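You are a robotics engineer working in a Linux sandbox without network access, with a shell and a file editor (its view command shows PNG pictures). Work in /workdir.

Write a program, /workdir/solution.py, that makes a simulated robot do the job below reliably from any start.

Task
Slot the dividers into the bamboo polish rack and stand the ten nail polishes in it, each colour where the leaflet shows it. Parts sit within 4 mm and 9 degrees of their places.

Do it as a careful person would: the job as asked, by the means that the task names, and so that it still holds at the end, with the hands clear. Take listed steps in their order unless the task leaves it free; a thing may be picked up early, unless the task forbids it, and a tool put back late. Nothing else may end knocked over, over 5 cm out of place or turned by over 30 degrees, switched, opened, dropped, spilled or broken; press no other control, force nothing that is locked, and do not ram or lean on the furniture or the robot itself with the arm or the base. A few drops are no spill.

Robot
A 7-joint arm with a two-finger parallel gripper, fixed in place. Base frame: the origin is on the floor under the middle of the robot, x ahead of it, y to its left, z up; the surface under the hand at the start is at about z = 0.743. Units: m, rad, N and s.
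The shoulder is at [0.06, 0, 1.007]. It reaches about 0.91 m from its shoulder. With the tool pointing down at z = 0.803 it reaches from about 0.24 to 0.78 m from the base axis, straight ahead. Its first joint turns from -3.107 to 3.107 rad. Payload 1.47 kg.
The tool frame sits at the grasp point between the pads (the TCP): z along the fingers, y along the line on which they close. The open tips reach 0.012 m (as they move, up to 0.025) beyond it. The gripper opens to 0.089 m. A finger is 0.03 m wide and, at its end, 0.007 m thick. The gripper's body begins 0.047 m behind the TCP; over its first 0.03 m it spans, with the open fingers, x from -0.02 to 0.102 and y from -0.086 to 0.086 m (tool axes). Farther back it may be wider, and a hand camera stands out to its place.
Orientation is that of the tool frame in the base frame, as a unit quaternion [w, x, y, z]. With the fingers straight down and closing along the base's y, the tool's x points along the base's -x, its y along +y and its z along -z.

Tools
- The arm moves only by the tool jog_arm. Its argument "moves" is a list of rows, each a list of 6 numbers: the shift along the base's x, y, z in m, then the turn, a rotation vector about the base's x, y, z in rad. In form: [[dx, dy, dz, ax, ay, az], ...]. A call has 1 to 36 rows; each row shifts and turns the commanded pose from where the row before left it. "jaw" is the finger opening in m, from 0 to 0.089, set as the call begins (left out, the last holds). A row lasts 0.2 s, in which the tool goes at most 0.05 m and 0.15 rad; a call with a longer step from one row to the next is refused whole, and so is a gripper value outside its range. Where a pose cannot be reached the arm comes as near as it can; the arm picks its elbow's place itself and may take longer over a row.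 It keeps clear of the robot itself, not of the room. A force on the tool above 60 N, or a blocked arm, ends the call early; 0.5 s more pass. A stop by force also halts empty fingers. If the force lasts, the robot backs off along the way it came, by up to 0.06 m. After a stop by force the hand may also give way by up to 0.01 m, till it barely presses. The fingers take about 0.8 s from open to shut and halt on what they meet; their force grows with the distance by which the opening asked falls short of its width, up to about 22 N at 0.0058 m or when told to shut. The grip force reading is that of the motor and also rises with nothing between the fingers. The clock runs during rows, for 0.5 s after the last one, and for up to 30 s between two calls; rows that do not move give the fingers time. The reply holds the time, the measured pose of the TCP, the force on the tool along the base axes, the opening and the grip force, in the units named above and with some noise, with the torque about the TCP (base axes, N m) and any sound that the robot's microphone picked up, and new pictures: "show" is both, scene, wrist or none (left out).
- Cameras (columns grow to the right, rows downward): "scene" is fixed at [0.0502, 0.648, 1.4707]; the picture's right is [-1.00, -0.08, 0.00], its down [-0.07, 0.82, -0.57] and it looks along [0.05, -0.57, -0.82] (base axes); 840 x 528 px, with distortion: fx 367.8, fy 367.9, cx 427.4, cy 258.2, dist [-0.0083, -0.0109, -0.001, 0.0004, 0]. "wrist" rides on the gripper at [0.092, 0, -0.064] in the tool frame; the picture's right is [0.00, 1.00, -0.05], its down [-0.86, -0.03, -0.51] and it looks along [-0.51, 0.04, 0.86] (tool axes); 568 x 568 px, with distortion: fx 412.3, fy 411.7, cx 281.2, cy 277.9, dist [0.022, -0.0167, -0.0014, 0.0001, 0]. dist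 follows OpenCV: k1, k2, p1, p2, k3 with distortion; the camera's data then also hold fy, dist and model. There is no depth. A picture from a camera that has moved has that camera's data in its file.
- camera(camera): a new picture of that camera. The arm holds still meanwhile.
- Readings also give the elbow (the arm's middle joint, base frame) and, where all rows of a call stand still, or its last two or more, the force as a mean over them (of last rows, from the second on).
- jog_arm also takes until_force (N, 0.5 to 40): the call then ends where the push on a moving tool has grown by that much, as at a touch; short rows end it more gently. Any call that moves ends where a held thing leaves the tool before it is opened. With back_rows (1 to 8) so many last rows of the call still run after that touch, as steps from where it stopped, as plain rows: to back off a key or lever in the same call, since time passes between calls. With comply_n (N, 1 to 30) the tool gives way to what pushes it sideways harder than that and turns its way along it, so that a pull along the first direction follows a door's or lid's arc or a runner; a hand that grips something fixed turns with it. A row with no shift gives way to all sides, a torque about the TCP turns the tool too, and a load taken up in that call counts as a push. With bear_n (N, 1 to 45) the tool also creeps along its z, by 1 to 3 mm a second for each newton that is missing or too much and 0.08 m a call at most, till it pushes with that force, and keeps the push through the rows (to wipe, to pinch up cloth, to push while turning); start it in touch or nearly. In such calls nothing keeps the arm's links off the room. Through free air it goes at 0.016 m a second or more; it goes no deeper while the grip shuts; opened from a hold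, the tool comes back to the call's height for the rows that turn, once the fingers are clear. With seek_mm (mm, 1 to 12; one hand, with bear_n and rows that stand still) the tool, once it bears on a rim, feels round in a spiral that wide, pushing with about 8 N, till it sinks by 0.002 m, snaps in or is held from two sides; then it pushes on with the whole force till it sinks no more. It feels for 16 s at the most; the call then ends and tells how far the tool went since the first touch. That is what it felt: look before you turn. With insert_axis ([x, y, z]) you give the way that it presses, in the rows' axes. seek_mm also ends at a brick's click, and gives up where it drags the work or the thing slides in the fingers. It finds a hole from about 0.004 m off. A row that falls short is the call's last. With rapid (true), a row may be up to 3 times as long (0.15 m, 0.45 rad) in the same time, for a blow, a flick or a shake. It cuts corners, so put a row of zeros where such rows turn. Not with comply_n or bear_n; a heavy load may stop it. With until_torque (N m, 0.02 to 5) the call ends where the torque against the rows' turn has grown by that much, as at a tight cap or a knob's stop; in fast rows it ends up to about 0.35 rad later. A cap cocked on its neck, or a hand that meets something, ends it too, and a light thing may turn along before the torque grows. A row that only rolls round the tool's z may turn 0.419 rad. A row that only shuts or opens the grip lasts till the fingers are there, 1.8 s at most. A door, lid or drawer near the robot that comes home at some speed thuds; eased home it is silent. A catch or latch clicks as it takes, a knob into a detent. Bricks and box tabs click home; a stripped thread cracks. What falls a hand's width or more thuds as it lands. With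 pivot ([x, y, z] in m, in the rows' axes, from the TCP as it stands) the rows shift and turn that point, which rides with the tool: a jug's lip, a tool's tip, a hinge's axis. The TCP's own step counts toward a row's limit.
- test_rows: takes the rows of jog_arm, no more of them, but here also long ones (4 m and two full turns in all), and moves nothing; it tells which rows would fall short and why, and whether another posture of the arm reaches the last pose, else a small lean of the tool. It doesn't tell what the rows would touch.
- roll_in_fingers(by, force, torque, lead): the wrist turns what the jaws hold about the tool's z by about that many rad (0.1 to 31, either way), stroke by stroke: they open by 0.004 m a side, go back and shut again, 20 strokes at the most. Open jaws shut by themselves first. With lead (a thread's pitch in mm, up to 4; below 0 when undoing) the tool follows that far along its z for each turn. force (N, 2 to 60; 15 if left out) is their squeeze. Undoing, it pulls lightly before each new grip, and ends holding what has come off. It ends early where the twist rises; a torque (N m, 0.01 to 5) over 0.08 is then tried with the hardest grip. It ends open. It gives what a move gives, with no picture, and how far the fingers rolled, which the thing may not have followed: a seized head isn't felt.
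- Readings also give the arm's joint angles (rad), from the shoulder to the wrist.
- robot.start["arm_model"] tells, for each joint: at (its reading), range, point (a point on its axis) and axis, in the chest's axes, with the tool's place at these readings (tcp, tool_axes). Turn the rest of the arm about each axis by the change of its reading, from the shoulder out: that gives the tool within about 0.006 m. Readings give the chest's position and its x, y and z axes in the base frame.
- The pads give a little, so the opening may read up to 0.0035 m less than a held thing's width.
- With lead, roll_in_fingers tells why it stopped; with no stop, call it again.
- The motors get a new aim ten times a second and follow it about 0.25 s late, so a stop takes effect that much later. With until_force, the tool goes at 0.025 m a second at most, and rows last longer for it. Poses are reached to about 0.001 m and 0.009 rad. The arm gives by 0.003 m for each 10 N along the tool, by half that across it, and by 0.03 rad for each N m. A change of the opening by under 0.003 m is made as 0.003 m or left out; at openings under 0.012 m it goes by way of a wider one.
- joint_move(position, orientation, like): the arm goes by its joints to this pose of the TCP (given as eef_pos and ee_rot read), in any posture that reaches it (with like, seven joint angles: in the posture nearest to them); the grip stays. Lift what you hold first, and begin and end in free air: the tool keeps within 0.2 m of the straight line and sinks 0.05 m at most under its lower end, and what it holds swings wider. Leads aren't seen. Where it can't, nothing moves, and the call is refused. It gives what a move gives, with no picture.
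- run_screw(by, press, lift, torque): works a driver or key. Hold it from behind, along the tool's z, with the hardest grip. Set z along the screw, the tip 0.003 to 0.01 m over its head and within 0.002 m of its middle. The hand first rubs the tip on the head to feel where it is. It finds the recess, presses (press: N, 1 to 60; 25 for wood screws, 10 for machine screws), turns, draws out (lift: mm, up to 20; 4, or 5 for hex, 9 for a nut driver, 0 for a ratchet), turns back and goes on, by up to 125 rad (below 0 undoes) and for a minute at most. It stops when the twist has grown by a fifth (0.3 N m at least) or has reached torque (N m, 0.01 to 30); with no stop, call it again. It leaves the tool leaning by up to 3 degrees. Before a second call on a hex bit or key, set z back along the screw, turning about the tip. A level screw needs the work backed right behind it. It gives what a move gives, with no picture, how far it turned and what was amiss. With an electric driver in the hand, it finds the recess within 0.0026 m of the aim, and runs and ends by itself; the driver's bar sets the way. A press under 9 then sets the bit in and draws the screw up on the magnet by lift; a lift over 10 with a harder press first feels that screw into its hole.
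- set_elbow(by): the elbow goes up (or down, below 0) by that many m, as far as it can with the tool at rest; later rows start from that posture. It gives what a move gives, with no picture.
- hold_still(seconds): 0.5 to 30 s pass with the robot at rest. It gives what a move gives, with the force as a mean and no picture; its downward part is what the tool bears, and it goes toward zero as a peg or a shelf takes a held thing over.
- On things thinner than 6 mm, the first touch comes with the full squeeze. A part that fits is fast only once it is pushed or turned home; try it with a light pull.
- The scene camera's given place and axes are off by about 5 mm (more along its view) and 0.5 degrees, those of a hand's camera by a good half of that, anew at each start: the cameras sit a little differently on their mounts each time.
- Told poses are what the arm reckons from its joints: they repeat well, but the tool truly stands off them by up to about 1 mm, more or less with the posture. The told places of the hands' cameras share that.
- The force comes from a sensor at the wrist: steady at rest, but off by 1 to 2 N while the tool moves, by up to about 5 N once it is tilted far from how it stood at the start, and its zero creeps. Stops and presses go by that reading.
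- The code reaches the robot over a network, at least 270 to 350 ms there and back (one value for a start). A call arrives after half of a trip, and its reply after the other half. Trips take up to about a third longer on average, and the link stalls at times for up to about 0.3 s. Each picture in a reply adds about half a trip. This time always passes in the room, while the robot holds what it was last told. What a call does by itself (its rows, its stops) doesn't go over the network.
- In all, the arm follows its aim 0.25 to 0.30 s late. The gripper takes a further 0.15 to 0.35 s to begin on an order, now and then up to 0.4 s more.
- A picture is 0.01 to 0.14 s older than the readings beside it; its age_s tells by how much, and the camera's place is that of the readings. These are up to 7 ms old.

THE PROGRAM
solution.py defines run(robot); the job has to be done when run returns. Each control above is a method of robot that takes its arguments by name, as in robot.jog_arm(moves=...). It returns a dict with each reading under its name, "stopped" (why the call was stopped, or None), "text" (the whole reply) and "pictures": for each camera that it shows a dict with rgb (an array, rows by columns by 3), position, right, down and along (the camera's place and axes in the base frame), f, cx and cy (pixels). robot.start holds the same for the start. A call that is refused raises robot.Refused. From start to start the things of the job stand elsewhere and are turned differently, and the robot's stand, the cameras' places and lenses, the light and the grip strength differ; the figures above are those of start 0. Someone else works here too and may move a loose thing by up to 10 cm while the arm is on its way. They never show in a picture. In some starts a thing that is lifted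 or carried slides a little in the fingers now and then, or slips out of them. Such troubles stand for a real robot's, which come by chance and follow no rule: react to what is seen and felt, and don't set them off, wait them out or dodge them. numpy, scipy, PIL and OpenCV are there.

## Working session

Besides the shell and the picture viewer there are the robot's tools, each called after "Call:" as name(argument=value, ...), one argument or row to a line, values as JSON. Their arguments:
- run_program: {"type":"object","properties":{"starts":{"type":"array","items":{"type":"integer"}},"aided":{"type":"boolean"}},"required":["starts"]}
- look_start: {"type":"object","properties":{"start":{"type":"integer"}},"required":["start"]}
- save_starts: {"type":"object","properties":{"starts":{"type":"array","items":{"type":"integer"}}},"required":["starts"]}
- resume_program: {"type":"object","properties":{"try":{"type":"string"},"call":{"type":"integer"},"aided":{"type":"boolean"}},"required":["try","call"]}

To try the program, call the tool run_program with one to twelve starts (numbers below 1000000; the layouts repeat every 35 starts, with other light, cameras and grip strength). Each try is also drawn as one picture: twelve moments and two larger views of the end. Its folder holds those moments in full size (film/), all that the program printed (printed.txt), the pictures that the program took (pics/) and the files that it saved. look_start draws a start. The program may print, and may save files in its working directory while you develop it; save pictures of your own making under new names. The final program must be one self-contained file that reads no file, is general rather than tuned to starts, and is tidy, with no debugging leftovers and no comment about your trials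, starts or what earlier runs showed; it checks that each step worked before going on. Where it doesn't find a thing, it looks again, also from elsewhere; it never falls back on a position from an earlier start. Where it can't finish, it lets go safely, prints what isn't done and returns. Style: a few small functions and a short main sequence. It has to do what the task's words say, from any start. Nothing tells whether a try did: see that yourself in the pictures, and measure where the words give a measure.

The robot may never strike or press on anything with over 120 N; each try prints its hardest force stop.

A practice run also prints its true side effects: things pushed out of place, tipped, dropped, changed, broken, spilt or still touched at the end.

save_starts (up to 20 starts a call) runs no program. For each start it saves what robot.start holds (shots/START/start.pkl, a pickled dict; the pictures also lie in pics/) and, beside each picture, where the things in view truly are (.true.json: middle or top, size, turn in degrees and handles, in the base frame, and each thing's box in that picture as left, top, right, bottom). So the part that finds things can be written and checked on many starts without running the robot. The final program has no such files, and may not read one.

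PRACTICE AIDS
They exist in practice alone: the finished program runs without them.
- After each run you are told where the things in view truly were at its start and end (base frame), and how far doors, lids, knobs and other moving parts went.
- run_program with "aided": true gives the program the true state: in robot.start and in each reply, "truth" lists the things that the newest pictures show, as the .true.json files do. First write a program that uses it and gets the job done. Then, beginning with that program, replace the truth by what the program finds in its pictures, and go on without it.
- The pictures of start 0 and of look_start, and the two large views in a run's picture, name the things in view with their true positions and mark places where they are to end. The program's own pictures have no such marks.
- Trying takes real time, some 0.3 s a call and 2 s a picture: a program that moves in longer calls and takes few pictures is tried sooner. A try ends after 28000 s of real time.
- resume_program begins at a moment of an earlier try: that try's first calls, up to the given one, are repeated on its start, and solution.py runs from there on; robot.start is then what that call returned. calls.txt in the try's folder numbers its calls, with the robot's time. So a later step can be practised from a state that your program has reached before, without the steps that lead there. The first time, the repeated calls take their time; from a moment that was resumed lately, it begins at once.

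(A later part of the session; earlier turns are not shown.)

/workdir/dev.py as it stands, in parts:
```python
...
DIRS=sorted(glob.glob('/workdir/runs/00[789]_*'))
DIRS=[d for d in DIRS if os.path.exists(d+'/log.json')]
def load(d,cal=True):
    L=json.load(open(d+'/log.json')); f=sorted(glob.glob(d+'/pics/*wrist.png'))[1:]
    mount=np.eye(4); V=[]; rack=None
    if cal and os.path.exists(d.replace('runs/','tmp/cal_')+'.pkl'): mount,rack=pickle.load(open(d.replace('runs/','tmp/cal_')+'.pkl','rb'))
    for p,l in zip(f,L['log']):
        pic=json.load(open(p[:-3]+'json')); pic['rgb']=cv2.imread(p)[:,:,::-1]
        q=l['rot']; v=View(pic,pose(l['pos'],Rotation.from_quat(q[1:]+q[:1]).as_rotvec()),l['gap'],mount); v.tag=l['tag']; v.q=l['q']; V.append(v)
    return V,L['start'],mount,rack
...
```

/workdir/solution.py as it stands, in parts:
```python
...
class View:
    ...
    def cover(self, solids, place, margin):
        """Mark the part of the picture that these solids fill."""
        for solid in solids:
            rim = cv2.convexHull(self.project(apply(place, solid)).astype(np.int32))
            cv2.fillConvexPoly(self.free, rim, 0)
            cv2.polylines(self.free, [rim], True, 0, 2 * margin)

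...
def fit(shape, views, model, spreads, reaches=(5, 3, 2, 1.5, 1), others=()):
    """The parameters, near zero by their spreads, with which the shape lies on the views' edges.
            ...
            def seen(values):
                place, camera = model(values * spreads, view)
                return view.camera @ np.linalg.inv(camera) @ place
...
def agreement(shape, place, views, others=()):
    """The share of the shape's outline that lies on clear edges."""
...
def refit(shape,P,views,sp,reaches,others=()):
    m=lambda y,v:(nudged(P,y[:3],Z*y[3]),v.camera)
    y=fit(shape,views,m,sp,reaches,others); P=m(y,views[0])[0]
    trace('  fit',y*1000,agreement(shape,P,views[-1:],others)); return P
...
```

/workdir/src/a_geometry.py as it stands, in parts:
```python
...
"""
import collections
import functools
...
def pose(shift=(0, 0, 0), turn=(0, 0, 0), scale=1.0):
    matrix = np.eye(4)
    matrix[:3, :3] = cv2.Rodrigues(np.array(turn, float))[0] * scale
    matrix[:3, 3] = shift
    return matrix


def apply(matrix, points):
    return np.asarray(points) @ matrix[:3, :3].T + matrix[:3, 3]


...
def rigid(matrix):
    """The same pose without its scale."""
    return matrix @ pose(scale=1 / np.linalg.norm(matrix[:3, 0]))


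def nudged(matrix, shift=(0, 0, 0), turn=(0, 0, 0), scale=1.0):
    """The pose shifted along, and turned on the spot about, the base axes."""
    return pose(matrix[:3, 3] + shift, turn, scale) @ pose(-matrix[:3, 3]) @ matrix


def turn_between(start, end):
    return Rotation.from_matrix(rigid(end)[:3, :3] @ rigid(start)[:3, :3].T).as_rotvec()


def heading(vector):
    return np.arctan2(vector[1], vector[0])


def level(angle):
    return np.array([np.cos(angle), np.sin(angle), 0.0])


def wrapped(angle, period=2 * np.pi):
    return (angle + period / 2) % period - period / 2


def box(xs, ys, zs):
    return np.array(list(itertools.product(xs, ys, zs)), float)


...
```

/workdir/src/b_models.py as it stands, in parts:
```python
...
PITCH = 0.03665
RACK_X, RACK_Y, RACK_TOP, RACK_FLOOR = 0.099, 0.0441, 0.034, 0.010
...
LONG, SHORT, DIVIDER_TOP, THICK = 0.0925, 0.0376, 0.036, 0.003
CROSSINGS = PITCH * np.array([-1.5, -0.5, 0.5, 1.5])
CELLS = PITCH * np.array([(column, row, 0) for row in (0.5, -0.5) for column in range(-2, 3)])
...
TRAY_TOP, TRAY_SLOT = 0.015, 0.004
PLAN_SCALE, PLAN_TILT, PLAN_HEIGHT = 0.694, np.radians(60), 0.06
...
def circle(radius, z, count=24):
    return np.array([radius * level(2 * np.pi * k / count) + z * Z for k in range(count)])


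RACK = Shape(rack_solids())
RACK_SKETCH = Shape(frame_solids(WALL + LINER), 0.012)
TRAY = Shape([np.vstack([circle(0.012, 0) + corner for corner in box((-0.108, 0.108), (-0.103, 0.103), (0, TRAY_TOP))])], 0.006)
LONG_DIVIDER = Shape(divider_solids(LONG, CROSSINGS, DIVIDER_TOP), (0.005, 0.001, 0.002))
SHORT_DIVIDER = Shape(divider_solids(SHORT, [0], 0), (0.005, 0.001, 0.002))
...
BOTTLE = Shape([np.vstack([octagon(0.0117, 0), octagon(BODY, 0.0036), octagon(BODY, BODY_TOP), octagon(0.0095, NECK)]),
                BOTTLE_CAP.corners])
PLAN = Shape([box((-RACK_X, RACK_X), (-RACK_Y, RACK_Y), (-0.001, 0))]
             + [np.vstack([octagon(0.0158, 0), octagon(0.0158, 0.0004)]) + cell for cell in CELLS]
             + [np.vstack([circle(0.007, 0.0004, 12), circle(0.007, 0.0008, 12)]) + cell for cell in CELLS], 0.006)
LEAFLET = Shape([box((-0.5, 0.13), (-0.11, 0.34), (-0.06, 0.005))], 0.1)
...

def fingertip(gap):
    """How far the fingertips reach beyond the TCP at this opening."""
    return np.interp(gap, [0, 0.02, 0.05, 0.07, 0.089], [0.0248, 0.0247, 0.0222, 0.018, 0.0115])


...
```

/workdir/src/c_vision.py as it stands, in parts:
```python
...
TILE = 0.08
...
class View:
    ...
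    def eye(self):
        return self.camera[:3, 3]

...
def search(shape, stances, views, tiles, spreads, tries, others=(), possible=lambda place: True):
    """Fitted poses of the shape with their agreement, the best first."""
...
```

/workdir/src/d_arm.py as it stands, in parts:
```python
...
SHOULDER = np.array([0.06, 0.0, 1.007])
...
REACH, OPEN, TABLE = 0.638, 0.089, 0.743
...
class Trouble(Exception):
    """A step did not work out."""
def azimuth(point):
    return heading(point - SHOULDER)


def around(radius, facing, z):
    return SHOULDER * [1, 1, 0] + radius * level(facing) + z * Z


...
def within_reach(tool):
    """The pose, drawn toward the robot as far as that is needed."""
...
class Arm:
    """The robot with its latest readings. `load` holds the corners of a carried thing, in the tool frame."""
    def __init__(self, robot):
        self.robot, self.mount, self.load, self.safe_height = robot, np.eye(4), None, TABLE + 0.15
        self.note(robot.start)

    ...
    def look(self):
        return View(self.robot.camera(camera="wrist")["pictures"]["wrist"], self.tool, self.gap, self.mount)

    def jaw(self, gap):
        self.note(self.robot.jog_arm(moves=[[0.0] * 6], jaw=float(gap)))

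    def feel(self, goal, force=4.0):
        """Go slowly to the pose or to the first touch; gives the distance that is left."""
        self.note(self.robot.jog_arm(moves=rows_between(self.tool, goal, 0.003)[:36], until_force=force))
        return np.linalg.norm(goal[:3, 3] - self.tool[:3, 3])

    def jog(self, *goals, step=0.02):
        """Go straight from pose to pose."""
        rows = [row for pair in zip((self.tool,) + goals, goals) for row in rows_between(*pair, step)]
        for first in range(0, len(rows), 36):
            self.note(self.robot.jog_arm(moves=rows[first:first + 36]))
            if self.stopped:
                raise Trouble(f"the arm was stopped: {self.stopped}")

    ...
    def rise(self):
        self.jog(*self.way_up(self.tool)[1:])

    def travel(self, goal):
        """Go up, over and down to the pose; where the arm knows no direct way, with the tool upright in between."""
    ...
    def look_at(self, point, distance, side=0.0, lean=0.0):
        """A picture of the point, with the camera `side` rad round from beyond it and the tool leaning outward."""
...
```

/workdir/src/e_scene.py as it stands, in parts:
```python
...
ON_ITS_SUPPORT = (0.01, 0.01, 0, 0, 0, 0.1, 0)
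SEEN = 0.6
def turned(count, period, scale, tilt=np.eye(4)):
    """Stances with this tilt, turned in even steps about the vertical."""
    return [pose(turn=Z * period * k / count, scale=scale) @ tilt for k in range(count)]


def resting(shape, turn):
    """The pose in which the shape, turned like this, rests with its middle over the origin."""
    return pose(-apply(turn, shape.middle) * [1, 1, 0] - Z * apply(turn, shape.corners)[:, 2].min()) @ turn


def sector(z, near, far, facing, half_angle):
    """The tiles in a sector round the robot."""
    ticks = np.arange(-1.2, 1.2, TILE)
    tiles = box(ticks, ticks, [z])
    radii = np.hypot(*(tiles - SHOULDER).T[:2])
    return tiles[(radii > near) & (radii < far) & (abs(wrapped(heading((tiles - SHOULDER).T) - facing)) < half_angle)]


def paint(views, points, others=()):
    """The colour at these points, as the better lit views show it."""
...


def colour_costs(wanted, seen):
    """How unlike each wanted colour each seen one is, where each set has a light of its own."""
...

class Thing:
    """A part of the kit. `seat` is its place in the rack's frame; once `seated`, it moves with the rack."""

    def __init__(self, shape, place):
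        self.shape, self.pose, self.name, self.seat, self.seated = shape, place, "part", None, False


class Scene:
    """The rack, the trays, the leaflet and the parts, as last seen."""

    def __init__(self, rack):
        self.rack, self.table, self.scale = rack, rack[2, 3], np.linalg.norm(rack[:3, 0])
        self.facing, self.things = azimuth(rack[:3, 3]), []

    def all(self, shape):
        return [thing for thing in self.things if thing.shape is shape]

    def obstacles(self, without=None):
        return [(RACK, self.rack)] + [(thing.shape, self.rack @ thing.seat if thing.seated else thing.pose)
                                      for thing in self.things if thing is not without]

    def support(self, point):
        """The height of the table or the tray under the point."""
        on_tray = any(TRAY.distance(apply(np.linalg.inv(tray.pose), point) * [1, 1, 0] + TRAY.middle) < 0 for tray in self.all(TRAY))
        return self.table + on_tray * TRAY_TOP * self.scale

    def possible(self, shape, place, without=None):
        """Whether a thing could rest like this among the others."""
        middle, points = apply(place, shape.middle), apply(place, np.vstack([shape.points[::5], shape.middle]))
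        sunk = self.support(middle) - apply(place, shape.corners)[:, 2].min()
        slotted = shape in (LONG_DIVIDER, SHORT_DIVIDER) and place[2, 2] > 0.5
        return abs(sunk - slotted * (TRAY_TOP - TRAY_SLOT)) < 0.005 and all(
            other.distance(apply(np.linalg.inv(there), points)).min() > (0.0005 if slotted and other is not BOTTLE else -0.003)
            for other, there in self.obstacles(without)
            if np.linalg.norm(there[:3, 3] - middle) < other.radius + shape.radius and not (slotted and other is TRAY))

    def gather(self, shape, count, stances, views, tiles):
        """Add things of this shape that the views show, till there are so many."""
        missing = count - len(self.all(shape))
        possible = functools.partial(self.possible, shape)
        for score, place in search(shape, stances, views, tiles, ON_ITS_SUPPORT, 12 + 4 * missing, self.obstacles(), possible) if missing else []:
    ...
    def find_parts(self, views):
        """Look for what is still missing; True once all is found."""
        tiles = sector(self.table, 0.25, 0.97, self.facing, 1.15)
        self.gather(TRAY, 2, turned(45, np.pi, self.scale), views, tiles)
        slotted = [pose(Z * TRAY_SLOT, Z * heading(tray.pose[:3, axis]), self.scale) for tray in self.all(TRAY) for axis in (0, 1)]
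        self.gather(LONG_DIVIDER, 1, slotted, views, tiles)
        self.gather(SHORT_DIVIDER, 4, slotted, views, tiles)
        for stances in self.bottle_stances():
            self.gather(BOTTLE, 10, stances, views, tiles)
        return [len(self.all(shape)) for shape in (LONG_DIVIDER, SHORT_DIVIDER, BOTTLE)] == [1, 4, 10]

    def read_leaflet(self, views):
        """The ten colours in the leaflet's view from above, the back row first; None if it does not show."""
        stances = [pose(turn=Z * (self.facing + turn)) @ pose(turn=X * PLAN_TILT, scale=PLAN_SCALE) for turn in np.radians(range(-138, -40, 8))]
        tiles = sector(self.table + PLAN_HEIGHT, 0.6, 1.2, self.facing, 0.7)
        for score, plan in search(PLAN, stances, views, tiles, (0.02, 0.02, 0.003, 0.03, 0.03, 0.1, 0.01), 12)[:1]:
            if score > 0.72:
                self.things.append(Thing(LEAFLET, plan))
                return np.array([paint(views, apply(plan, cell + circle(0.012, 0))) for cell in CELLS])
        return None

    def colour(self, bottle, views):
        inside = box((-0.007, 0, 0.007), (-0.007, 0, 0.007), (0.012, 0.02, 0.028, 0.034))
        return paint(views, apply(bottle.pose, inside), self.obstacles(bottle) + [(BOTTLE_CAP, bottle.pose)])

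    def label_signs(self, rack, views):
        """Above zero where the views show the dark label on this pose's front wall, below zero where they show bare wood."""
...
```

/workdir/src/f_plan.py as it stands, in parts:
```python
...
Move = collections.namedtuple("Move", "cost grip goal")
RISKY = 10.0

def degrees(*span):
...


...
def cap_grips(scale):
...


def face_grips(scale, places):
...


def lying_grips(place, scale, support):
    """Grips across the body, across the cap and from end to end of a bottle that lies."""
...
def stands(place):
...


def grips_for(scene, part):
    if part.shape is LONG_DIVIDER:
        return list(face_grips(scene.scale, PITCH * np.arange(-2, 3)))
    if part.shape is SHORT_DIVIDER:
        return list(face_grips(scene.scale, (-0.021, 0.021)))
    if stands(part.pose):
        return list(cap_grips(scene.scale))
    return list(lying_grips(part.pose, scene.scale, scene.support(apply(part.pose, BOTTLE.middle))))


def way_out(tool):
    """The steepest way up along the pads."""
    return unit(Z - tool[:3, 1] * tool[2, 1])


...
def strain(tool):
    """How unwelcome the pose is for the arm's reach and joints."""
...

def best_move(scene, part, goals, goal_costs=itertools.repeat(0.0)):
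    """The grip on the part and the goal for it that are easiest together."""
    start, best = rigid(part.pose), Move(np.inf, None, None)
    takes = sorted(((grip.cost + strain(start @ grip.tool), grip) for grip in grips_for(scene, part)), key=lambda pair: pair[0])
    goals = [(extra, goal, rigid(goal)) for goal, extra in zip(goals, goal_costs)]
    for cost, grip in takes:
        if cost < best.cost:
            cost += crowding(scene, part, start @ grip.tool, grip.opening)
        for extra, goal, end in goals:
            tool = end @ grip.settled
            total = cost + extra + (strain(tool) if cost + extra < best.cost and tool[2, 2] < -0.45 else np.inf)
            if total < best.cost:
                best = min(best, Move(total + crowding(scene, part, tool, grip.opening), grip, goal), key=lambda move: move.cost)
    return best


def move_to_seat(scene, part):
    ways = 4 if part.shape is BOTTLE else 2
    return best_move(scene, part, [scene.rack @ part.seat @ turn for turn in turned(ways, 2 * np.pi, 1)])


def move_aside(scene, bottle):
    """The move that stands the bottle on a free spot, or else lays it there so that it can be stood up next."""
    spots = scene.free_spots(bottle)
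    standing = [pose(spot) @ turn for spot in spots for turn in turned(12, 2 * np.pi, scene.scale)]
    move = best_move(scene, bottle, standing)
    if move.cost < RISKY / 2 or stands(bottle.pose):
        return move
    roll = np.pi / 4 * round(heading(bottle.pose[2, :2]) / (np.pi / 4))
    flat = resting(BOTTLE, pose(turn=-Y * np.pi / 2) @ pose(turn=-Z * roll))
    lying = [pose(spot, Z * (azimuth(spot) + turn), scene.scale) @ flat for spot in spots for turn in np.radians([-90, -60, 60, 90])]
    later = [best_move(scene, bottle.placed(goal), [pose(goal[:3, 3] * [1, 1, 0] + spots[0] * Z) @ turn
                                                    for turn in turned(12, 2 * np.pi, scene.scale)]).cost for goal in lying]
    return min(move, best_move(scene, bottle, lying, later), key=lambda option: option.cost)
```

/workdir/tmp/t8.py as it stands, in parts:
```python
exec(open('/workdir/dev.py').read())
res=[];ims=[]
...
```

```bash
cd /workdir && python3 - <<'E'
s=open('src/f_plan.py').read()
s=s.replace("RISKY = 10.0","RISKY = 20.0")
s=s.replace('''def best_move(scene, part, goals, goal_costs=itertools.repeat(0.0)):
    """The grip on the part and the goal for it that are easiest together."""
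    start, best = rigid(part.pose), Move(np.inf, None, None)
    takes = sorted(((grip.cost + strain(start @ grip.tool), grip) for grip in grips_for(scene, part)), key=lambda pair: pair[0])
''','''def best_move(scene, part, place, goals, goal_costs=itertools.repeat(0.0)):
    """The grip on the part at this place and the goal for it that are easiest together."""
    start, best = rigid(place), NO_MOVE
    takes = sorted(((grip.cost + strain(start @ grip.tool), grip) for grip in grips_for(scene, part.shape, place)), key=lambda pair: pair[0])
''')
s=s.replace("RISKY = 20.0","RISKY = 20.0\nNO_MOVE = Move(RISKY, None, None)")
a=s.index("def grips_for"); b=s.index("def way_out")
s=s[:a]+'''def grips_for(scene, shape, place):
    if shape is LONG_DIVIDER:
        return face_grips(scene.scale, PITCH * np.arange(-2, 3))
    if shape is SHORT_DIVIDER:
        return face_grips(scene.scale, (-0.028, -0.021, 0.021, 0.028))
    return cap_grips(scene.scale) if stands(place) else lying_grips(place, scene.scale, scene.support(apply(place, BOTTLE.middle)))


'''+s[b:]
a=s.index("def move_to_seat")
s=s[:a]+'''def move_to_seat(scene, part):
    turns = turned(4 if part.shape is BOTTLE else 2, 2 * np.pi, 1)
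    return best_move(scene, part, part.pose, [scene.rack @ SEATS[part.goal].pose @ turn for turn in turns]) if stands(part.pose) else NO_MOVE


def move_aside(scene, bottle):
    """The move that stands the bottle on a free spot, or else lays it there so that it can be stood up next."""
    def stand_up(place, spots):
        return best_move(scene, bottle, place, [pose(spot) @ turn for spot in spots for turn in turned(12, 2 * np.pi, scene.scale)])
    spots = scene.free_spots(bottle)
    move = stand_up(bottle.pose, spots)
    if move.cost < 6 or stands(bottle.pose):
        return move
    roll = np.pi / 4 * round(heading(bottle.pose[2, :2]) / (np.pi / 4))
    flat = resting(BOTTLE, pose(turn=-Y * np.pi / 2) @ pose(turn=-Z * roll))
    lying = [(pose(spot, Z * (azimuth(spot) + turn), scene.scale) @ flat, spot) for spot in spots for turn in np.radians([-80, -50, 50, 80])]
    detour = best_move(scene, bottle, bottle.pose, [goal for goal, _ in lying], [stand_up(goal, [spot]).cost for goal, spot in lying])
    return detour if detour.cost < move.cost else move


'''
open('src/f_plan.py','w').write(s)

s=open('src/b_models.py').read()
s=s.replace('''

def fingertip(gap):''','''
Seat = collections.namedtuple("Seat", "name step shape pose")
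SEATS = ([Seat("the long divider", 0, LONG_DIVIDER, pose(Z * RACK_FLOOR))]
         + [Seat(f"short divider {k + 1}", 1, SHORT_DIVIDER, pose((x, 0, RACK_FLOOR), Z * np.pi / 2)) for k, x in enumerate(CROSSINGS)]
         + [Seat(f"polish {k % 5 + 1} of the {('back', 'front')[k // 5]} row", 2 + k // 5, BOTTLE, pose(cell + Z * RACK_FLOOR))
            for k, cell in enumerate(CELLS)])


def fingertip(gap):''')
open('src/b_models.py','w').write(s)

s=open('src/e_scene.py').read()
a=s.index("class Thing"); b=s.index("    def support(")
s=s[:a]+'''class Thing:
    """Something on the table. A part has the number of the seat that is its `goal`, and of the `seat` it sits in."""

    def __init__(self, shape, place, seat=None):
        self.shape, self.pose, self.seat, self.goal, self.colour = shape, place, seat, None, None


class Scene:
    """The rack, the trays, the leaflet and the parts, as last seen."""

    def __init__(self, rack):
        self.rack, self.table, self.scale = rack, rack[2, 3], np.linalg.norm(rack[:3, 0])
        self.facing, self.things, self.wanted = azimuth(rack[:3, 3]), [], None
        self.known = ConvexHull(np.vstack([apply(rack, RACK.corners), SHOULDER + circle(0.3, 0)])[:, :2])

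    def all(self, shape):
        return [thing for thing in self.things if thing.shape is shape]

    def loose(self, *shapes):
        return [thing for shape in shapes for thing in self.all(shape) if thing.seat is None]

    def obstacles(self, without=None):
        return [(RACK, self.rack)] + [(thing.shape, thing.pose) for thing in self.things if thing is not without]

    def open_seats(self):
        return [k for k in range(len(SEATS)) if not any(thing.seat == thing.goal == k for thing in self.things)]

    def move_rack(self, rack):
        for thing in self.things:
            if thing.seat is not None:
                thing.pose = rack @ np.linalg.inv(self.rack) @ thing.pose
        self.rack = rack

    def beyond(self, points):
        """How far the points reach out of the part of the table that is known."""
        return np.max(points[:, :2] @ self.known.equations[:, :2].T + self.known.equations[:, 2] - 0.04, initial=0)

    def free_spots(self, bottle):
        """The roomiest spots on the trays."""
        ticks = np.linspace(-0.07, 0.07, 5)
        spots = np.vstack([apply(tray.pose, box(ticks, ticks, [TRAY_TOP])) for tray in self.all(TRAY)] or [np.zeros((0, 3))])
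        taken = np.vstack([apply(place, shape.points) for shape, place in self.obstacles(None if stands(bottle.pose) else bottle) if shape is not TRAY])
        room = np.linalg.norm(spots[:, None, :2] - taken[:, :2], axis=2).min(axis=1).clip(0, 0.09)
        chosen = []
        for k in np.argsort(0.2 * abs(np.hypot(*(spots - SHOULDER).T[:2]) - 0.55) - room):
            if room[k] > 0.04 and all(np.linalg.norm(spots[k] - spot) > 0.06 for spot in chosen):
                chosen.append(spots[k])
        return chosen[:4]

'''+s[b:]
s=s.replace('''        return [len(self.all(shape)) for''','''        self.known = ConvexHull(np.vstack([self.known.points] + [apply(t.pose, t.shape.corners)[:, :2] for t in self.loose(TRAY, BOTTLE)]))
        for bottle in self.all(BOTTLE):
            bottle.colour = self.colour(bottle, views) if bottle.colour is None else bottle.colour
        return [len(self.all(shape)) for''')
a=s.index("    def read_leaflet"); b=s.index("    def colour(self")
s=s[:a]+'''    def check_seat(self, number, views):
        """Note whether the views show a part sitting right in this seat."""
        seat, home = SEATS[number], self.rack @ SEATS[number].pose
        part = next((thing for thing in self.things if thing.seat == number), Thing(seat.shape, home, number))
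        others = self.obstacles(part)
        part.pose = refit(seat.shape, home, views, (0.001, 0.001, 0.003, 0.02, 0.02, 0.03, 0), (4, 3, 2, 1.5, 1), others)
        off = np.linalg.norm(apply(part.pose - home, seat.shape.middle))
        sits = agreement(seat.shape, part.pose, views, others) > 0.45 and off < 0.0035 and np.linalg.norm(turn_between(home, part.pose)) < 0.15
        self.things = [thing for thing in self.things if thing is not part] + [part] * bool(sits)

    def assign_goals(self):
        """Give each bottle the seat of its colour, and each divider a free one of its kind."""
        bottles = self.all(BOTTLE)
        if bottles:
            for cell, k in zip(*linear_sum_assignment(colour_costs(self.wanted, np.array([bottle.colour for bottle in bottles])))):
                bottles[k].goal = len(SEATS) - len(CELLS) + cell
        for shape in (LONG_DIVIDER, SHORT_DIVIDER):
            free = [k for k, seat in enumerate(SEATS) if seat.shape is shape and all(thing.seat != k for thing in self.things)]
            for divider in self.all(shape):
                divider.goal = free.pop(0) if divider.seat is None else divider.seat

    def read_leaflet(self, views):
        """Note the ten colours in the leaflet's view from above, the back row first, if the views show it."""
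        stances = [pose(turn=Z * (self.facing + turn)) @ pose(turn=X * PLAN_TILT, scale=PLAN_SCALE) for turn in degrees(-138, -40, 8)]
        tiles = sector(self.table + PLAN_HEIGHT, 0.6, 1.2, self.facing, 0.7)
        for score, plan in search(PLAN, stances, views, tiles, (0.02, 0.02, 0.003, 0.03, 0.03, 0.1, 0.01), 12)[:1]:
            if score > 0.72:
                self.things.append(Thing(LEAFLET, plan))
                self.wanted = np.array([paint(views, apply(plan, cell + circle(0.012, 0))) for cell in CELLS])

'''+s[b:]
s=s.replace("self.rack @ thing.seat if thing.seated else thing.pose","thing.pose")
open('src/e_scene.py','w').write(s)
E
cat > src/g_job.py <<'E'
# ---------------------------------------------------------------- looking

RACK_SHIFTS = (0.004, 0.004, 0, 0, 0, 0.03, 0)


def look_round(arm, rack):
    """Pictures of the rack from its four sides."""
    middle = rack[:3, 3] + Z * RACK_TOP
    sides = sorted(wrapped(heading(rack[:3, 0]) - azimuth(middle) + degrees(0, 360, 90)))
    return [arm.look_at(middle + 0.04 * level(azimuth(middle) + side), 0.25, np.clip(side, -2.5, 2.5)) for side in sides]


def look_over(arm, scene, shift):
    """Pictures of the whole work place, in a near and a far row."""
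    turns = np.linspace(-0.8, 0.8, 6) + shift
    near = [arm.look_at(around(0.48 + shift / 4, scene.facing + turn, scene.table), 0.38, shift, 0.4) for turn in 1.1 * turns]
    return near + [arm.look_at(around(0.72 + shift / 4, scene.facing + turn, scene.table), 0.39, shift, 0.55) for turn in turns[::-1]]


def find_rack(arm):
    """The rough pose of the rack."""
    stances = [stance for scale in (0.94, 0.98, 1.02, 1.06) for stance in turned(30, np.pi, scale)]
    first = azimuth(arm.tool[:3, 3]) / 2
    for radius, turn in itertools.product((0.58, 0.46, 0.7), sorted(degrees(-80, 81, 20), key=abs)):
        if abs(first + turn) < 1.3:
            view = arm.look_at(around(radius, first + turn, TABLE), 0.39, lean=0.5)
            for score, rack in search(RACK_SKETCH, stances, [view], sector(TABLE, 0.3, 0.85, first + turn, 0.35), (0.01, 0.01, 0, 0, 0, 0.1, 0.05), 10):
                if score > SEEN:
                    return rack
    raise Trouble("the rack is not to be seen")


def measure_rack(arm, rack):
    """The scene with the rack's exact pose and size, its label in front; this also corrects the camera's mount."""
    def model(x, view):
        return nudged(rack, x[:3], Z * x[3], 1 + x[4]), view.camera @ pose(x[5:8], x[8:])
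    middle, facing = rack[:3, 3], azimuth(rack[:3, 3])
    views = [arm.look_at(middle + 0.12 * level(facing + turn), 0.39, lean=lean) for turn, lean in ((1.6, 0.5), (0, 0.75), (-1.6, 0.5))]
    views += look_round(arm, rack)
    x = fit(RACK, views, model, [0.01] * 3 + [0.05, 0.03] + [0.003] * 3 + [0.005] * 3, (14, 12, 10, 8, 6, 4, 3, 2, 1.5, 1, 1))
    scene = Scene(model(x, views[0])[0])
    arm.mount[:] = arm.mount @ pose(x[5:8], x[8:])
    if min(agreement(RACK, scene.rack, group) for group in (views[:3], views[3:5], views[5:])) < 0.5:
        arm.mount[:] = np.eye(4)
        raise Trouble("the pictures of the rack do not agree")
    scene.rack = max((scene.rack @ turn for turn in turned(2, 2 * np.pi, 1)), key=lambda way: scene.label_signs(way, views))
    arm.safe_height = scene.table + 0.135
    return scene


def read_leaflet(arm, scene):
    views = []
    for radius, turns in ((0.88, (0.1, -0.1, -0.25)), (0.98, (-0.4, -0.15, 0.0, 0.3)), (0.78, (0.5, 0.2, -0.05, -0.55))):
        views += [arm.look_at(around(radius, scene.facing + turn, scene.table + PLAN_HEIGHT), 0.4, 2.2, 0.35) for turn in turns]
        scene.read_leaflet(views)
        if scene.wanted is not None:
            return
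    raise Trouble("the leaflet cannot be read")


def follow_rack(scene, views):
    """Bring the rack's pose up to date; False if the views do not show it."""
    others = scene.obstacles()[1:]
    rack = refit(RACK, scene.rack, views, RACK_SHIFTS, others=others)
    if agreement(RACK, rack, views, others) < 0.45:
        stances = [nudged(pose(-scene.rack[:3, 3]) @ scene.rack, turn=Z * turn) for turn in degrees(-60, 61, 4)]
        tiles = scene.rack[:3, 3] + box(*[TILE * np.arange(-1.5, 2)] * 2, [0])
        found = search(RACK_SKETCH, stances, views, tiles, ON_ITS_SUPPORT, 10)
        if not found or found[0][0] < 0.4:
            return False
        scene.move_rack(found[0][1])
        rack = refit(RACK, scene.rack, views, RACK_SHIFTS, others=scene.obstacles()[1:])
    scene.move_rack(rack)
    return agreement(RACK, rack, views, scene.obstacles()[1:]) >= 0.45


def take_stock(arm, scene):
    """See afresh what sits in the rack and where all else is."""
    scene.things = [thing for thing in scene.things if thing.seat is not None or thing.shape is LEAFLET]
    views = look_round(arm, scene.rack)
    if not follow_rack(scene, views) and not follow_rack(scene, look_over(arm, scene, 0)):
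        raise Trouble("the rack is not where it was")
    for number in range(len(SEATS)):
        scene.check_seat(number, views)
    for shift in (0, 0.16, -0.16) if scene.open_seats() else ():
        views += look_over(arm, scene, shift)
        if scene.find_parts(views):
            break
    scene.assign_goals()


# ---------------------------------------------------------------- handling

def hover(arm, tool, height, first):
    """Go to this height over the pose, and take a picture."""
    goal = within_reach(nudged(tool, way_out(tool) * height))
    arm.travel(goal) if first else arm.jog(goal)
    return arm.look()


def pick(arm, scene, part, grip):
    """Take the part, seeing on the way down that it is still there."""
    arm.jaw(grip.opening)
    views, others = [], scene.obstacles(part)
    for height in (0.11, 0.04):
        views.append(hover(arm, rigid(part.pose) @ grip.tool, height, not views))
        part.pose = refit(part.shape, part.pose, views, (0.003, 0.003, 0, 0, 0, 0.05, 0), (5, 3, 2, 1.5, 1), others)
        if agreement(part.shape, part.pose, views[-1:], others) < 0.4:
            raise Trouble("a part is not where it was")
    tool = rigid(part.pose) @ grip.tool
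    arm.jog(nudged(tool, way_out(tool) * 0.035))
    if arm.feel(tool, 5.0) > 0.004:
        raise Trouble("the fingers met something")
    arm.jaw(0)
    if not grip.width - 0.0025 < arm.gap < grip.width + 0.003:
        arm.jaw(grip.opening)
        raise Trouble("the fingers did not close on the part")
    held = np.linalg.inv(grip.settled) @ pose(scale=scene.scale)
    arm.load, arm.taken_at = apply(held, part.shape.corners), tool
    scene.things.remove(part)
    arm.jog(nudged(tool, Z * 0.02), step=0.005)
    return held


def seen_in_hand(view, held):
    """The pose of a held bottle in the tool's frame, after what it may have slid."""
    def fitted(start):
        def model(x, _):
            return view.tool @ pose(x[:3], Y * x[3]) @ start @ pose(turn=Z * x[4]), view.camera
        return model(fit(BOTTLE, [view], model, (0.001, 0.001, 0.002, 0.02, 0.1), (8, 5, 3, 2, 1.5)), view)[0]
    poses = [fitted(held @ pose(-Z * slide, Z * turn)) for slide in (0, 0.004, 0.008) for turn in (0, -0.15, 0.15)]
    best = max(poses, key=lambda place: agreement(BOTTLE, place, [view]))
    return np.linalg.inv(view.tool) @ best if agreement(BOTTLE, best, [view]) > 0.5 else held


def let_go(arm, opening):
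    arm.load = None
    arm.jaw(opening)
    arm.jog(nudged(arm.tool, way_out(arm.tool) * 0.03), step=0.008)
    arm.rise()


def set_aside(arm, scene, bottle, move):
    held = pick(arm, scene, bottle, move.grip)
    held = seen_in_hand(hover(arm, move.goal @ np.linalg.inv(held), 0.03, True), held)
    tool = move.goal @ np.linalg.inv(held)
    arm.jog(nudged(tool, Z * 0.015))
    if arm.feel(nudged(tool, -Z * 0.005), 3.0) > 0.012:
        raise Trouble("the spot for a bottle is not free")
    let_go(arm, move.grip.opening)
    bottle.pose, bottle.seat = move.goal, None
    scene.things.append(bottle)


def insert(arm, scene, part, move):
    """Carry the part to its seat and ease it in, trying a little beside it where it meets an edge."""
    seat = np.linalg.inv(scene.rack) @ move.goal
    held = pick(arm, scene, part, move.grip)
    clear = DIVIDER_TOP * scene.scale + 0.012
    for k, (height, aside) in enumerate([(0.13, None)] + [(clear, mm / 1000) for mm in (0, 1, -1, 2, -2, 3, -3, 4.5, -4.5)]):
        view = hover(arm, scene.rack @ seat @ np.linalg.inv(held), height, k == 0)
        held = seen_in_hand(view, held) if part.shape is BOTTLE else held
        view.cover(part.shape.solids, arm.tool @ held, 8)
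        if not follow_rack(scene, [view]):
            raise Trouble("the rack is not where it was")
        if aside is not None:
            tool = scene.rack @ seat @ pose(X * aside) @ np.linalg.inv(held)
            arm.jog(nudged(tool, Z * (clear - 0.003)))
            if arm.feel(nudged(tool, -Z * 0.002)) < 0.019:
                let_go(arm, move.grip.opening)
                part.pose, part.seat = scene.rack @ seat, part.goal
                scene.things.append(part)
                return
    raise Trouble(f"{SEATS[part.goal].name} does not go in")


def make_room(arm, scene, part):
    """Move the part, or else the bottle nearest to it, to a spot where it is easier to take."""
    for bottle in sorted(scene.loose(BOTTLE) + [part] * (part.shape is BOTTLE), key=lambda near: np.linalg.norm((near.pose - part.pose)[:3, 3]))[:4]:
        move = move_aside(scene, bottle)
        if move.grip:
            return set_aside(arm, scene, bottle, move)
    raise Trouble(f"there is no safe grip for {SEATS[part.goal].name}")


def next_step(arm, scene):
    """Seat one part of the leaflet's first unfinished step, or prepare for that."""
    first = SEATS[scene.open_seats()[0]]
    parts = [thing for thing in scene.things if thing.goal not in (None, thing.seat) and SEATS[thing.goal].step == first.step]
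    strays = [bottle for bottle in scene.all(BOTTLE) if bottle.seat not in (None, bottle.goal)]
    if not parts:
        raise Trouble(f"{first.name} is not to be seen")
    for part in [] if strays else parts:
        move = move_to_seat(scene, part)
        if move.grip:
            return insert(arm, scene, part, move)
    return make_room(arm, scene, (strays + parts)[0])


def back_off(arm):
    """Put what the hand holds back where it was taken from, and lift the hand clear."""
    with contextlib.suppress(Trouble):
        if arm.load is not None:
            arm.travel(nudged(arm.taken_at, Z * 0.03))
            arm.feel(arm.taken_at)
    with contextlib.suppress(Trouble):
        if arm.load is not None:
            arm.feel(nudged(arm.tool, -Z * 0.1))
            let_go(arm, min(OPEN, arm.gap + 0.012))
        arm.rise()


def run(robot):
    arm, scene, trouble = Arm(robot), None, "it did not hold"
    for _ in range(8):
        try:
            scene = scene or measure_rack(arm, find_rack(arm))
            if scene.wanted is None:
                read_leaflet(arm, scene)
            take_stock(arm, scene)
            if not scene.open_seats():
                print("The dividers and the ten polishes sit in the rack as the leaflet shows them.")
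                return
            for _ in range(3 * len(SEATS)):
                if scene.open_seats():
                    next_step(arm, scene)
        except (Trouble, robot.Refused) as error:
            trouble = error
            back_off(arm)
    print(f"Not done ({trouble}):", ", ".join(SEATS[k].name for k in scene.open_seats()) if scene else "everything")
E
cat > src/z_log.py <<'E'


import json as _json, time as _time, pickle as _pickle, traceback as _tb
np.set_printoptions(suppress=True, linewidth=200, precision=2)
_trace = []


def trace(*a):
    _trace.append(' '.join(str(round(x, 2)) if isinstance(x, float) else str(x) for x in a))
    if globals().get('ECHO'): print(_trace[-1])
    else: open('trace.txt', 'a').write(_trace[-1] + '\n')


class Logged:
    def __init__(self, robot):
        self._r, self.start, self.Refused, self.log, self.last = robot, robot.start, robot.Refused, [], robot.start

    def __getattr__(self, name):
        def call(**k):
            try:
                r = getattr(self._r, name)(**k)
            except self.Refused as e:
                self.log.append(dict(call=name, refused=str(e), pic=False)); trace('   REFUSED', len(self.log), name, e, np.array(k.get('like', [])))
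                raise
            self.last = {**self.last, **r}
            self.log.append(dict({a: b for a, b in r.items() if a not in ('pictures', 'text')}, call=name, args={a: b for a, b in k.items() if a != 'moves'}, rows=len(k.get('moves', [])), pic=bool(r['pictures'])))
            extra = [a for a in r if a not in self.start and a not in ('taken', "joints allow a turn about the tool's z of", 'call', 'args', 'rows', 'pic', 'truth') and 'mean' not in a and 'stopped' not in a]
            if (r['stopped'] and 'as much as was asked' not in r['stopped']) or extra: trace('   !', len(self.log), name, r['stopped'], {a: r[a] for a in extra})
            return r
        return call


def _wrap():
    g = globals()
    def hook(name, before=None, after=None, owner=None):
        f = getattr(owner, name) if owner else g[name]
        def w(*a, **k):
            if before: before(*a, **k)
            r = f(*a, **k)
            if after: after(r, *a, **k)
            return r
        setattr(owner, name, w) if owner else g.__setitem__(name, w)
    def kind(s): return [k for k, v in g.items() if v is s][0][:5]
    def desc(arm, scene, part, move):
        t, e = rigid(part.pose) @ move.grip.tool, rigid(move.goal) @ move.grip.settled
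        return 'goal', part.goal, part.pose[:2, 3], 'cost', float(move.cost), 'w %.0f lean %.0f>%.0f' % (move.grip.width * 1000, *np.degrees(np.arccos(np.clip([-t[2, 2], -e[2, 2]], -1, 1)))), 'up', int(stands(part.pose)), int(stands(move.goal))
    hook('insert', lambda *a: trace(len(LOG.log), 'INSERT', *desc(*a)))
    hook('set_aside', lambda *a: trace(len(LOG.log), 'ASIDE', *desc(*a)))
    hook('take_stock', lambda *a: trace(len(LOG.log), 'STOCK'), lambda r, arm, sc: trace(len(LOG.log), ' stock:', *['%s%s%s' % (kind(t.shape)[:2], '' if t.goal is None else t.goal, '' if t.seat is None else '@%d' % t.seat) + ('' if stands(t.pose) else '_') for t in sc.things]))
    hook('measure_rack', None, lambda sc, arm, r: trace(len(LOG.log), 'RACK', sc.rack[:3, 3] * 1000, np.degrees(heading(sc.rack[:3, 0])), 'scale %.3f' % sc.scale, 'mount', arm.mount[:3, 3] * 1000))
    hook('label_signs', None, lambda r, *a: trace('  label %.3f' % r), Scene)
    hook('__init__', lambda s, *a: trace(len(LOG.log), 'TROUBLE', *a), None, Trouble)
    hook('feel', None, lambda r, arm, *a: trace('  feel %.1f' % (r * 1000), LOG.last['ft_force']), Arm)
    hook('seen_in_hand', None, lambda r, v, h: trace('  hand', apply(r - h, BOTTLE.middle) * 1000, np.degrees(turn_between(h, r))))
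    hook('move_rack', lambda sc, r: trace('  rack', (r - sc.rack)[:2, 3] * 1000) if np.linalg.norm((r - sc.rack)[:2, 3]) > .0015 else None, None, Scene)
    def ag(r, shape, *a):
        who = _tb.extract_stack(limit=3)[0].name
        if who in ('pick', 'check_seat', 'follow_rack'): trace('  ag', who, kind(shape), float(r))
    hook('agreement', None, ag)
    hook('search', None, lambda r, shape, *a, **k: trace('  search', kind(shape), *['%.0f' % (100 * s) for s, p in _distinct(r, shape)[:12]]))


def _distinct(found, shape):
    out = []
    for s, p in found:
        if all(np.linalg.norm(apply(p - q, shape.middle)) > .02 for _, q in out): out.append((s, p))
    return out


_run = run


def run(robot):
    global LOG
    LOG = Logged(robot); _wrap(); t0 = _time.process_time()
    try:
        _run(LOG)
    finally:
        trace('cpu', _time.process_time() - t0)
        if not globals().get('ECHO'):
            _json.dump(dict(start={a: b for a, b in robot.start.items() if a not in ('pictures', 'text')}, log=LOG.log), open('calls.json', 'w'))
E
sed -i 's/^import collections$/import collections\nimport contextlib/' src/a_geometry.py
sed -i 's/self.robot, self.mount, self.load, self.safe_height = robot, np.eye(4), None, TABLE + 0.15/self.robot, self.mount, self.safe_height = robot, np.eye(4), TABLE + 0.15\n        self.load = self.taken_at = None/' src/d_arm.py
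cat > build.sh <<'E'
#!/bin/bash
cd /workdir
if [ "$1" = final ]; then cat src/[a-y]_*.py > solution.py; else cat src/[a-z]_*.py > solution.py; fi
python3 -c "import solution; print('built', len(open('solution.py').readlines()))"
E
chmod +x build.sh; ./build.sh
cat > tmp/t9.py <<'E'
exec(open('/workdir/dev.py').read())
def set_aside(arm,sc,b,m): note('A',b,m); b.pose,b.seat=m.goal,None
def insert(arm,sc,p,m): note('',p,m); p.pose,p.seat=m.goal,p.goal
def note(k,p,m):
    t,e=rigid(p.pose)@m.grip.tool,rigid(m.goal)@m.grip.settled
    out.append('%s%d:%.1f'%(k,p.goal,m.cost)+('(w%.0f %.0f>%.0f %s)'%(m.grip.width*1e3,*np.degrees(np.arccos(np.clip([-t[2,2],-e[2,2]],-1,1))),'^' if stands(m.goal) else '_') if k or m.cost>3 else ''))
for d in DIRS[int(sys.argv[1])::2]:
    f=d.replace('runs/','tmp/sc_')+'.pkl'
    names={k:v for k,v in globals().items() if isinstance(v,Shape)}
    if not os.path.exists(f):
        V,T,m,R=load(d); vs=[v for v in V if v.tag in('find','A','B','leaf','rack')]
        sc=Scene(R); sc.read_leaflet(vs); print(sc.find_parts(vs),end=' '); sc.assign_goals()
        pickle.dump((R,sc.known.points,[([k for k in names if names[k] is t.shape][0],t.pose,t.goal) for t in sc.things]),open(f,'wb'))
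    R,kn,th=pickle.load(open(f,'rb')); sc=Scene(R); sc.known=ConvexHull(kn)
    for k,p,g in th: sc.things.append(Thing(names[k],p)); sc.things[-1].goal=g
    out=[d[-7:]]; t0=time.time()
    try:
        for _ in range(30):
            if sc.open_seats(): next_step(None,sc)
    except Trouble as e: out.append(str(e))
    print(*out,'t%.0f'%(time.time()-t0),flush=True)
E
python3 tmp/t9.py 0 & python3 tmp/t9.py 1; wait
```

```text
built 1167
True _start8 0:7.6(w3 32>30 ^) 1:0.7 2:0.8 3:0.8 4:0.7 6:0.2 8:0.0 9:0.1 7:1.1 5:0.1 11:0.2 10:0.7 12:0.8 13:0.8 14:2.4 t3
True start31 0:0.8 1:0.8 2:0.9 3:0.8 4:0.8 5:0.0 8:0.0 6:1.0 A9:2.0(w30 50>40 ^) 9:0.2 A7:4.6(w30 30>30 _) A7:1.8(w30 50>40 ^) 7:0.2 11:0.3 13:0.0 10:1.0 A14:2.8(w30 10>10 _) A14:1.8(w14 30>60 ^) 14:1.0 A12:1.8(w14 30>60 ^) 12:1.3 t8
True _start1 0:1.0 1:0.7 2:1.0 3:0.8 4:0.9 6:0.0 9:0.0 8:0.7 5:0.2 7:0.2 14:0.0 12:0.0 13:1.4 10:0.0 11:1.2 t3
True _start0 0:0.2 1:0.9 2:1.0 3:1.0 4:0.9 7:0.3 9:0.0 8:0.1 5:0.2 6:0.0 12:0.1 10:0.0 14:0.0 13:1.1 11:1.6 t3
True start11 0:3.4(w3 15>15 ^) 1:1.2 2:1.0 3:1.7 4:1.9 9:0.2 6:0.0 5:0.0 8:0.2 7:0.0 14:0.6 13:0.9 10:0.1 12:0.4 11:0.4 t2
True start10 0:0.5 1:0.7 2:1.1 3:0.9 4:1.0 6:0.3 8:0.0 7:0.4 9:0.1 5:0.1 14:0.0 12:0.0 13:0.8 10:0.0 11:0.9 t3
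True start18 0:1.5 1:1.0 2:1.0 3:0.7 4:0.8 5:0.2 7:0.0 9:0.0 8:1.1 6:0.2 14:0.0 10:0.0 12:0.0 11:1.6 A13:3.6(w29 30>30 _) A13:1.8(w14 30>60 ^) 13:1.4 t6
True start12 0:3.9(w3 21>20 ^) 1:1.2 2:0.8 3:1.9 4:1.0 5:0.0 8:0.0 7:0.1 6:0.1 9:1.2 14:0.0 11:0.5 10:0.8 12:0.8 A13:2.0(w30 50>40 ^) 13:1.1 t3
True _start3 0:2.7 1:1.2 2:1.2 3:1.1 4:2.0 9:0.2 8:0.2 6:0.0 7:0.0 5:2.6 14:0.5 13:0.8 11:0.2 12:0.8 10:2.2 t3
True start20 0:0.9 1:1.0 2:1.0 3:1.9 A8:0.0(w15 0>0 ^) A14:0.0(w15 0>0 ^) A10:0.0(w15 0>0 ^) A10:0.0(w15 0>0 ^) A10:0.0(w15 0>0 ^) A10:0.0(w15 0>0 ^) A10:0.0(w15 0>0 ^) A10:0.0(w15 0>0 ^) A10:0.0(w15 0>0 ^) A10:0.0(w15 0>0 ^) A10:0.0(w15 0>0 ^) A10:0.0(w15 0>0 ^) A10:0.0(w15 0>0 ^) A10:0.0(w15 0>0 ^) A10:0.0(w15 0>0 ^) A10:0.0(w15 0>0 ^) A10:0.0(w15 0>0 ^) A10:0.0(w15 0>0 ^) A10:0.0(w15 0>0 ^) A10:0.0(w15 0>0 ^) A10:0.0(w15 0>0 ^) A10:0.0(w15 0>0 ^) A10:0.0(w15 0>0 ^) A10:0.0(w15 0>0 ^) A10:0.0(w15 0>0 ^) A10:0.0(w15 0>0 ^) t18
True start34 0:0.1 1:1.0 2:1.0 3:1.4 4:1.4 8:0.0 9:0.0 6:0.0 A5:3.0(w28 10>10 _) A5:1.8(w13 30>60 ^) 5:0.0 A7:2.1(w28 10>10 _) A7:1.8(w13 30>60 ^) 7:0.0 10:0.2 12:0.2 11:1.2 13:1.2 A14:2.7(w13 32>60 ^) 14:1.2 t8
True start32 0:3.7(w3 12>10 ^) 1:2.3 2:2.5 3:3.4(w3 35>35 ^) 4:0.9 6:0.2 7:0.0 8:0.0 9:0.0 5:0.4 14:0.1 10:0.8 11:0.6 13:0.6 A12:1.9(w16 30>60 ^) 12:0.5 t4
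True _start6 0:0.6 1:1.0 2:0.9 3:0.9 4:2.4 5:0.2 9:0.0 7:0.0 8:0.0 6:0.0 10:0.1 14:0.0 13:0.7 11:0.8 A12:3.3(w32 30>30 _) A12:1.7(w15 30>60 ^) 12:0.6 t5
True _start4 0:1.2 1:0.9 2:1.0 3:1.1 4:1.1 6:0.2 8:0.0 7:0.0 5:0.0 A9:6.4(w30 50>50 _) A9:2.7(w14 40>50 ^) 9:0.0 14:0.1 11:0.2 10:1.1 12:1.0 13:2.5 t5
```

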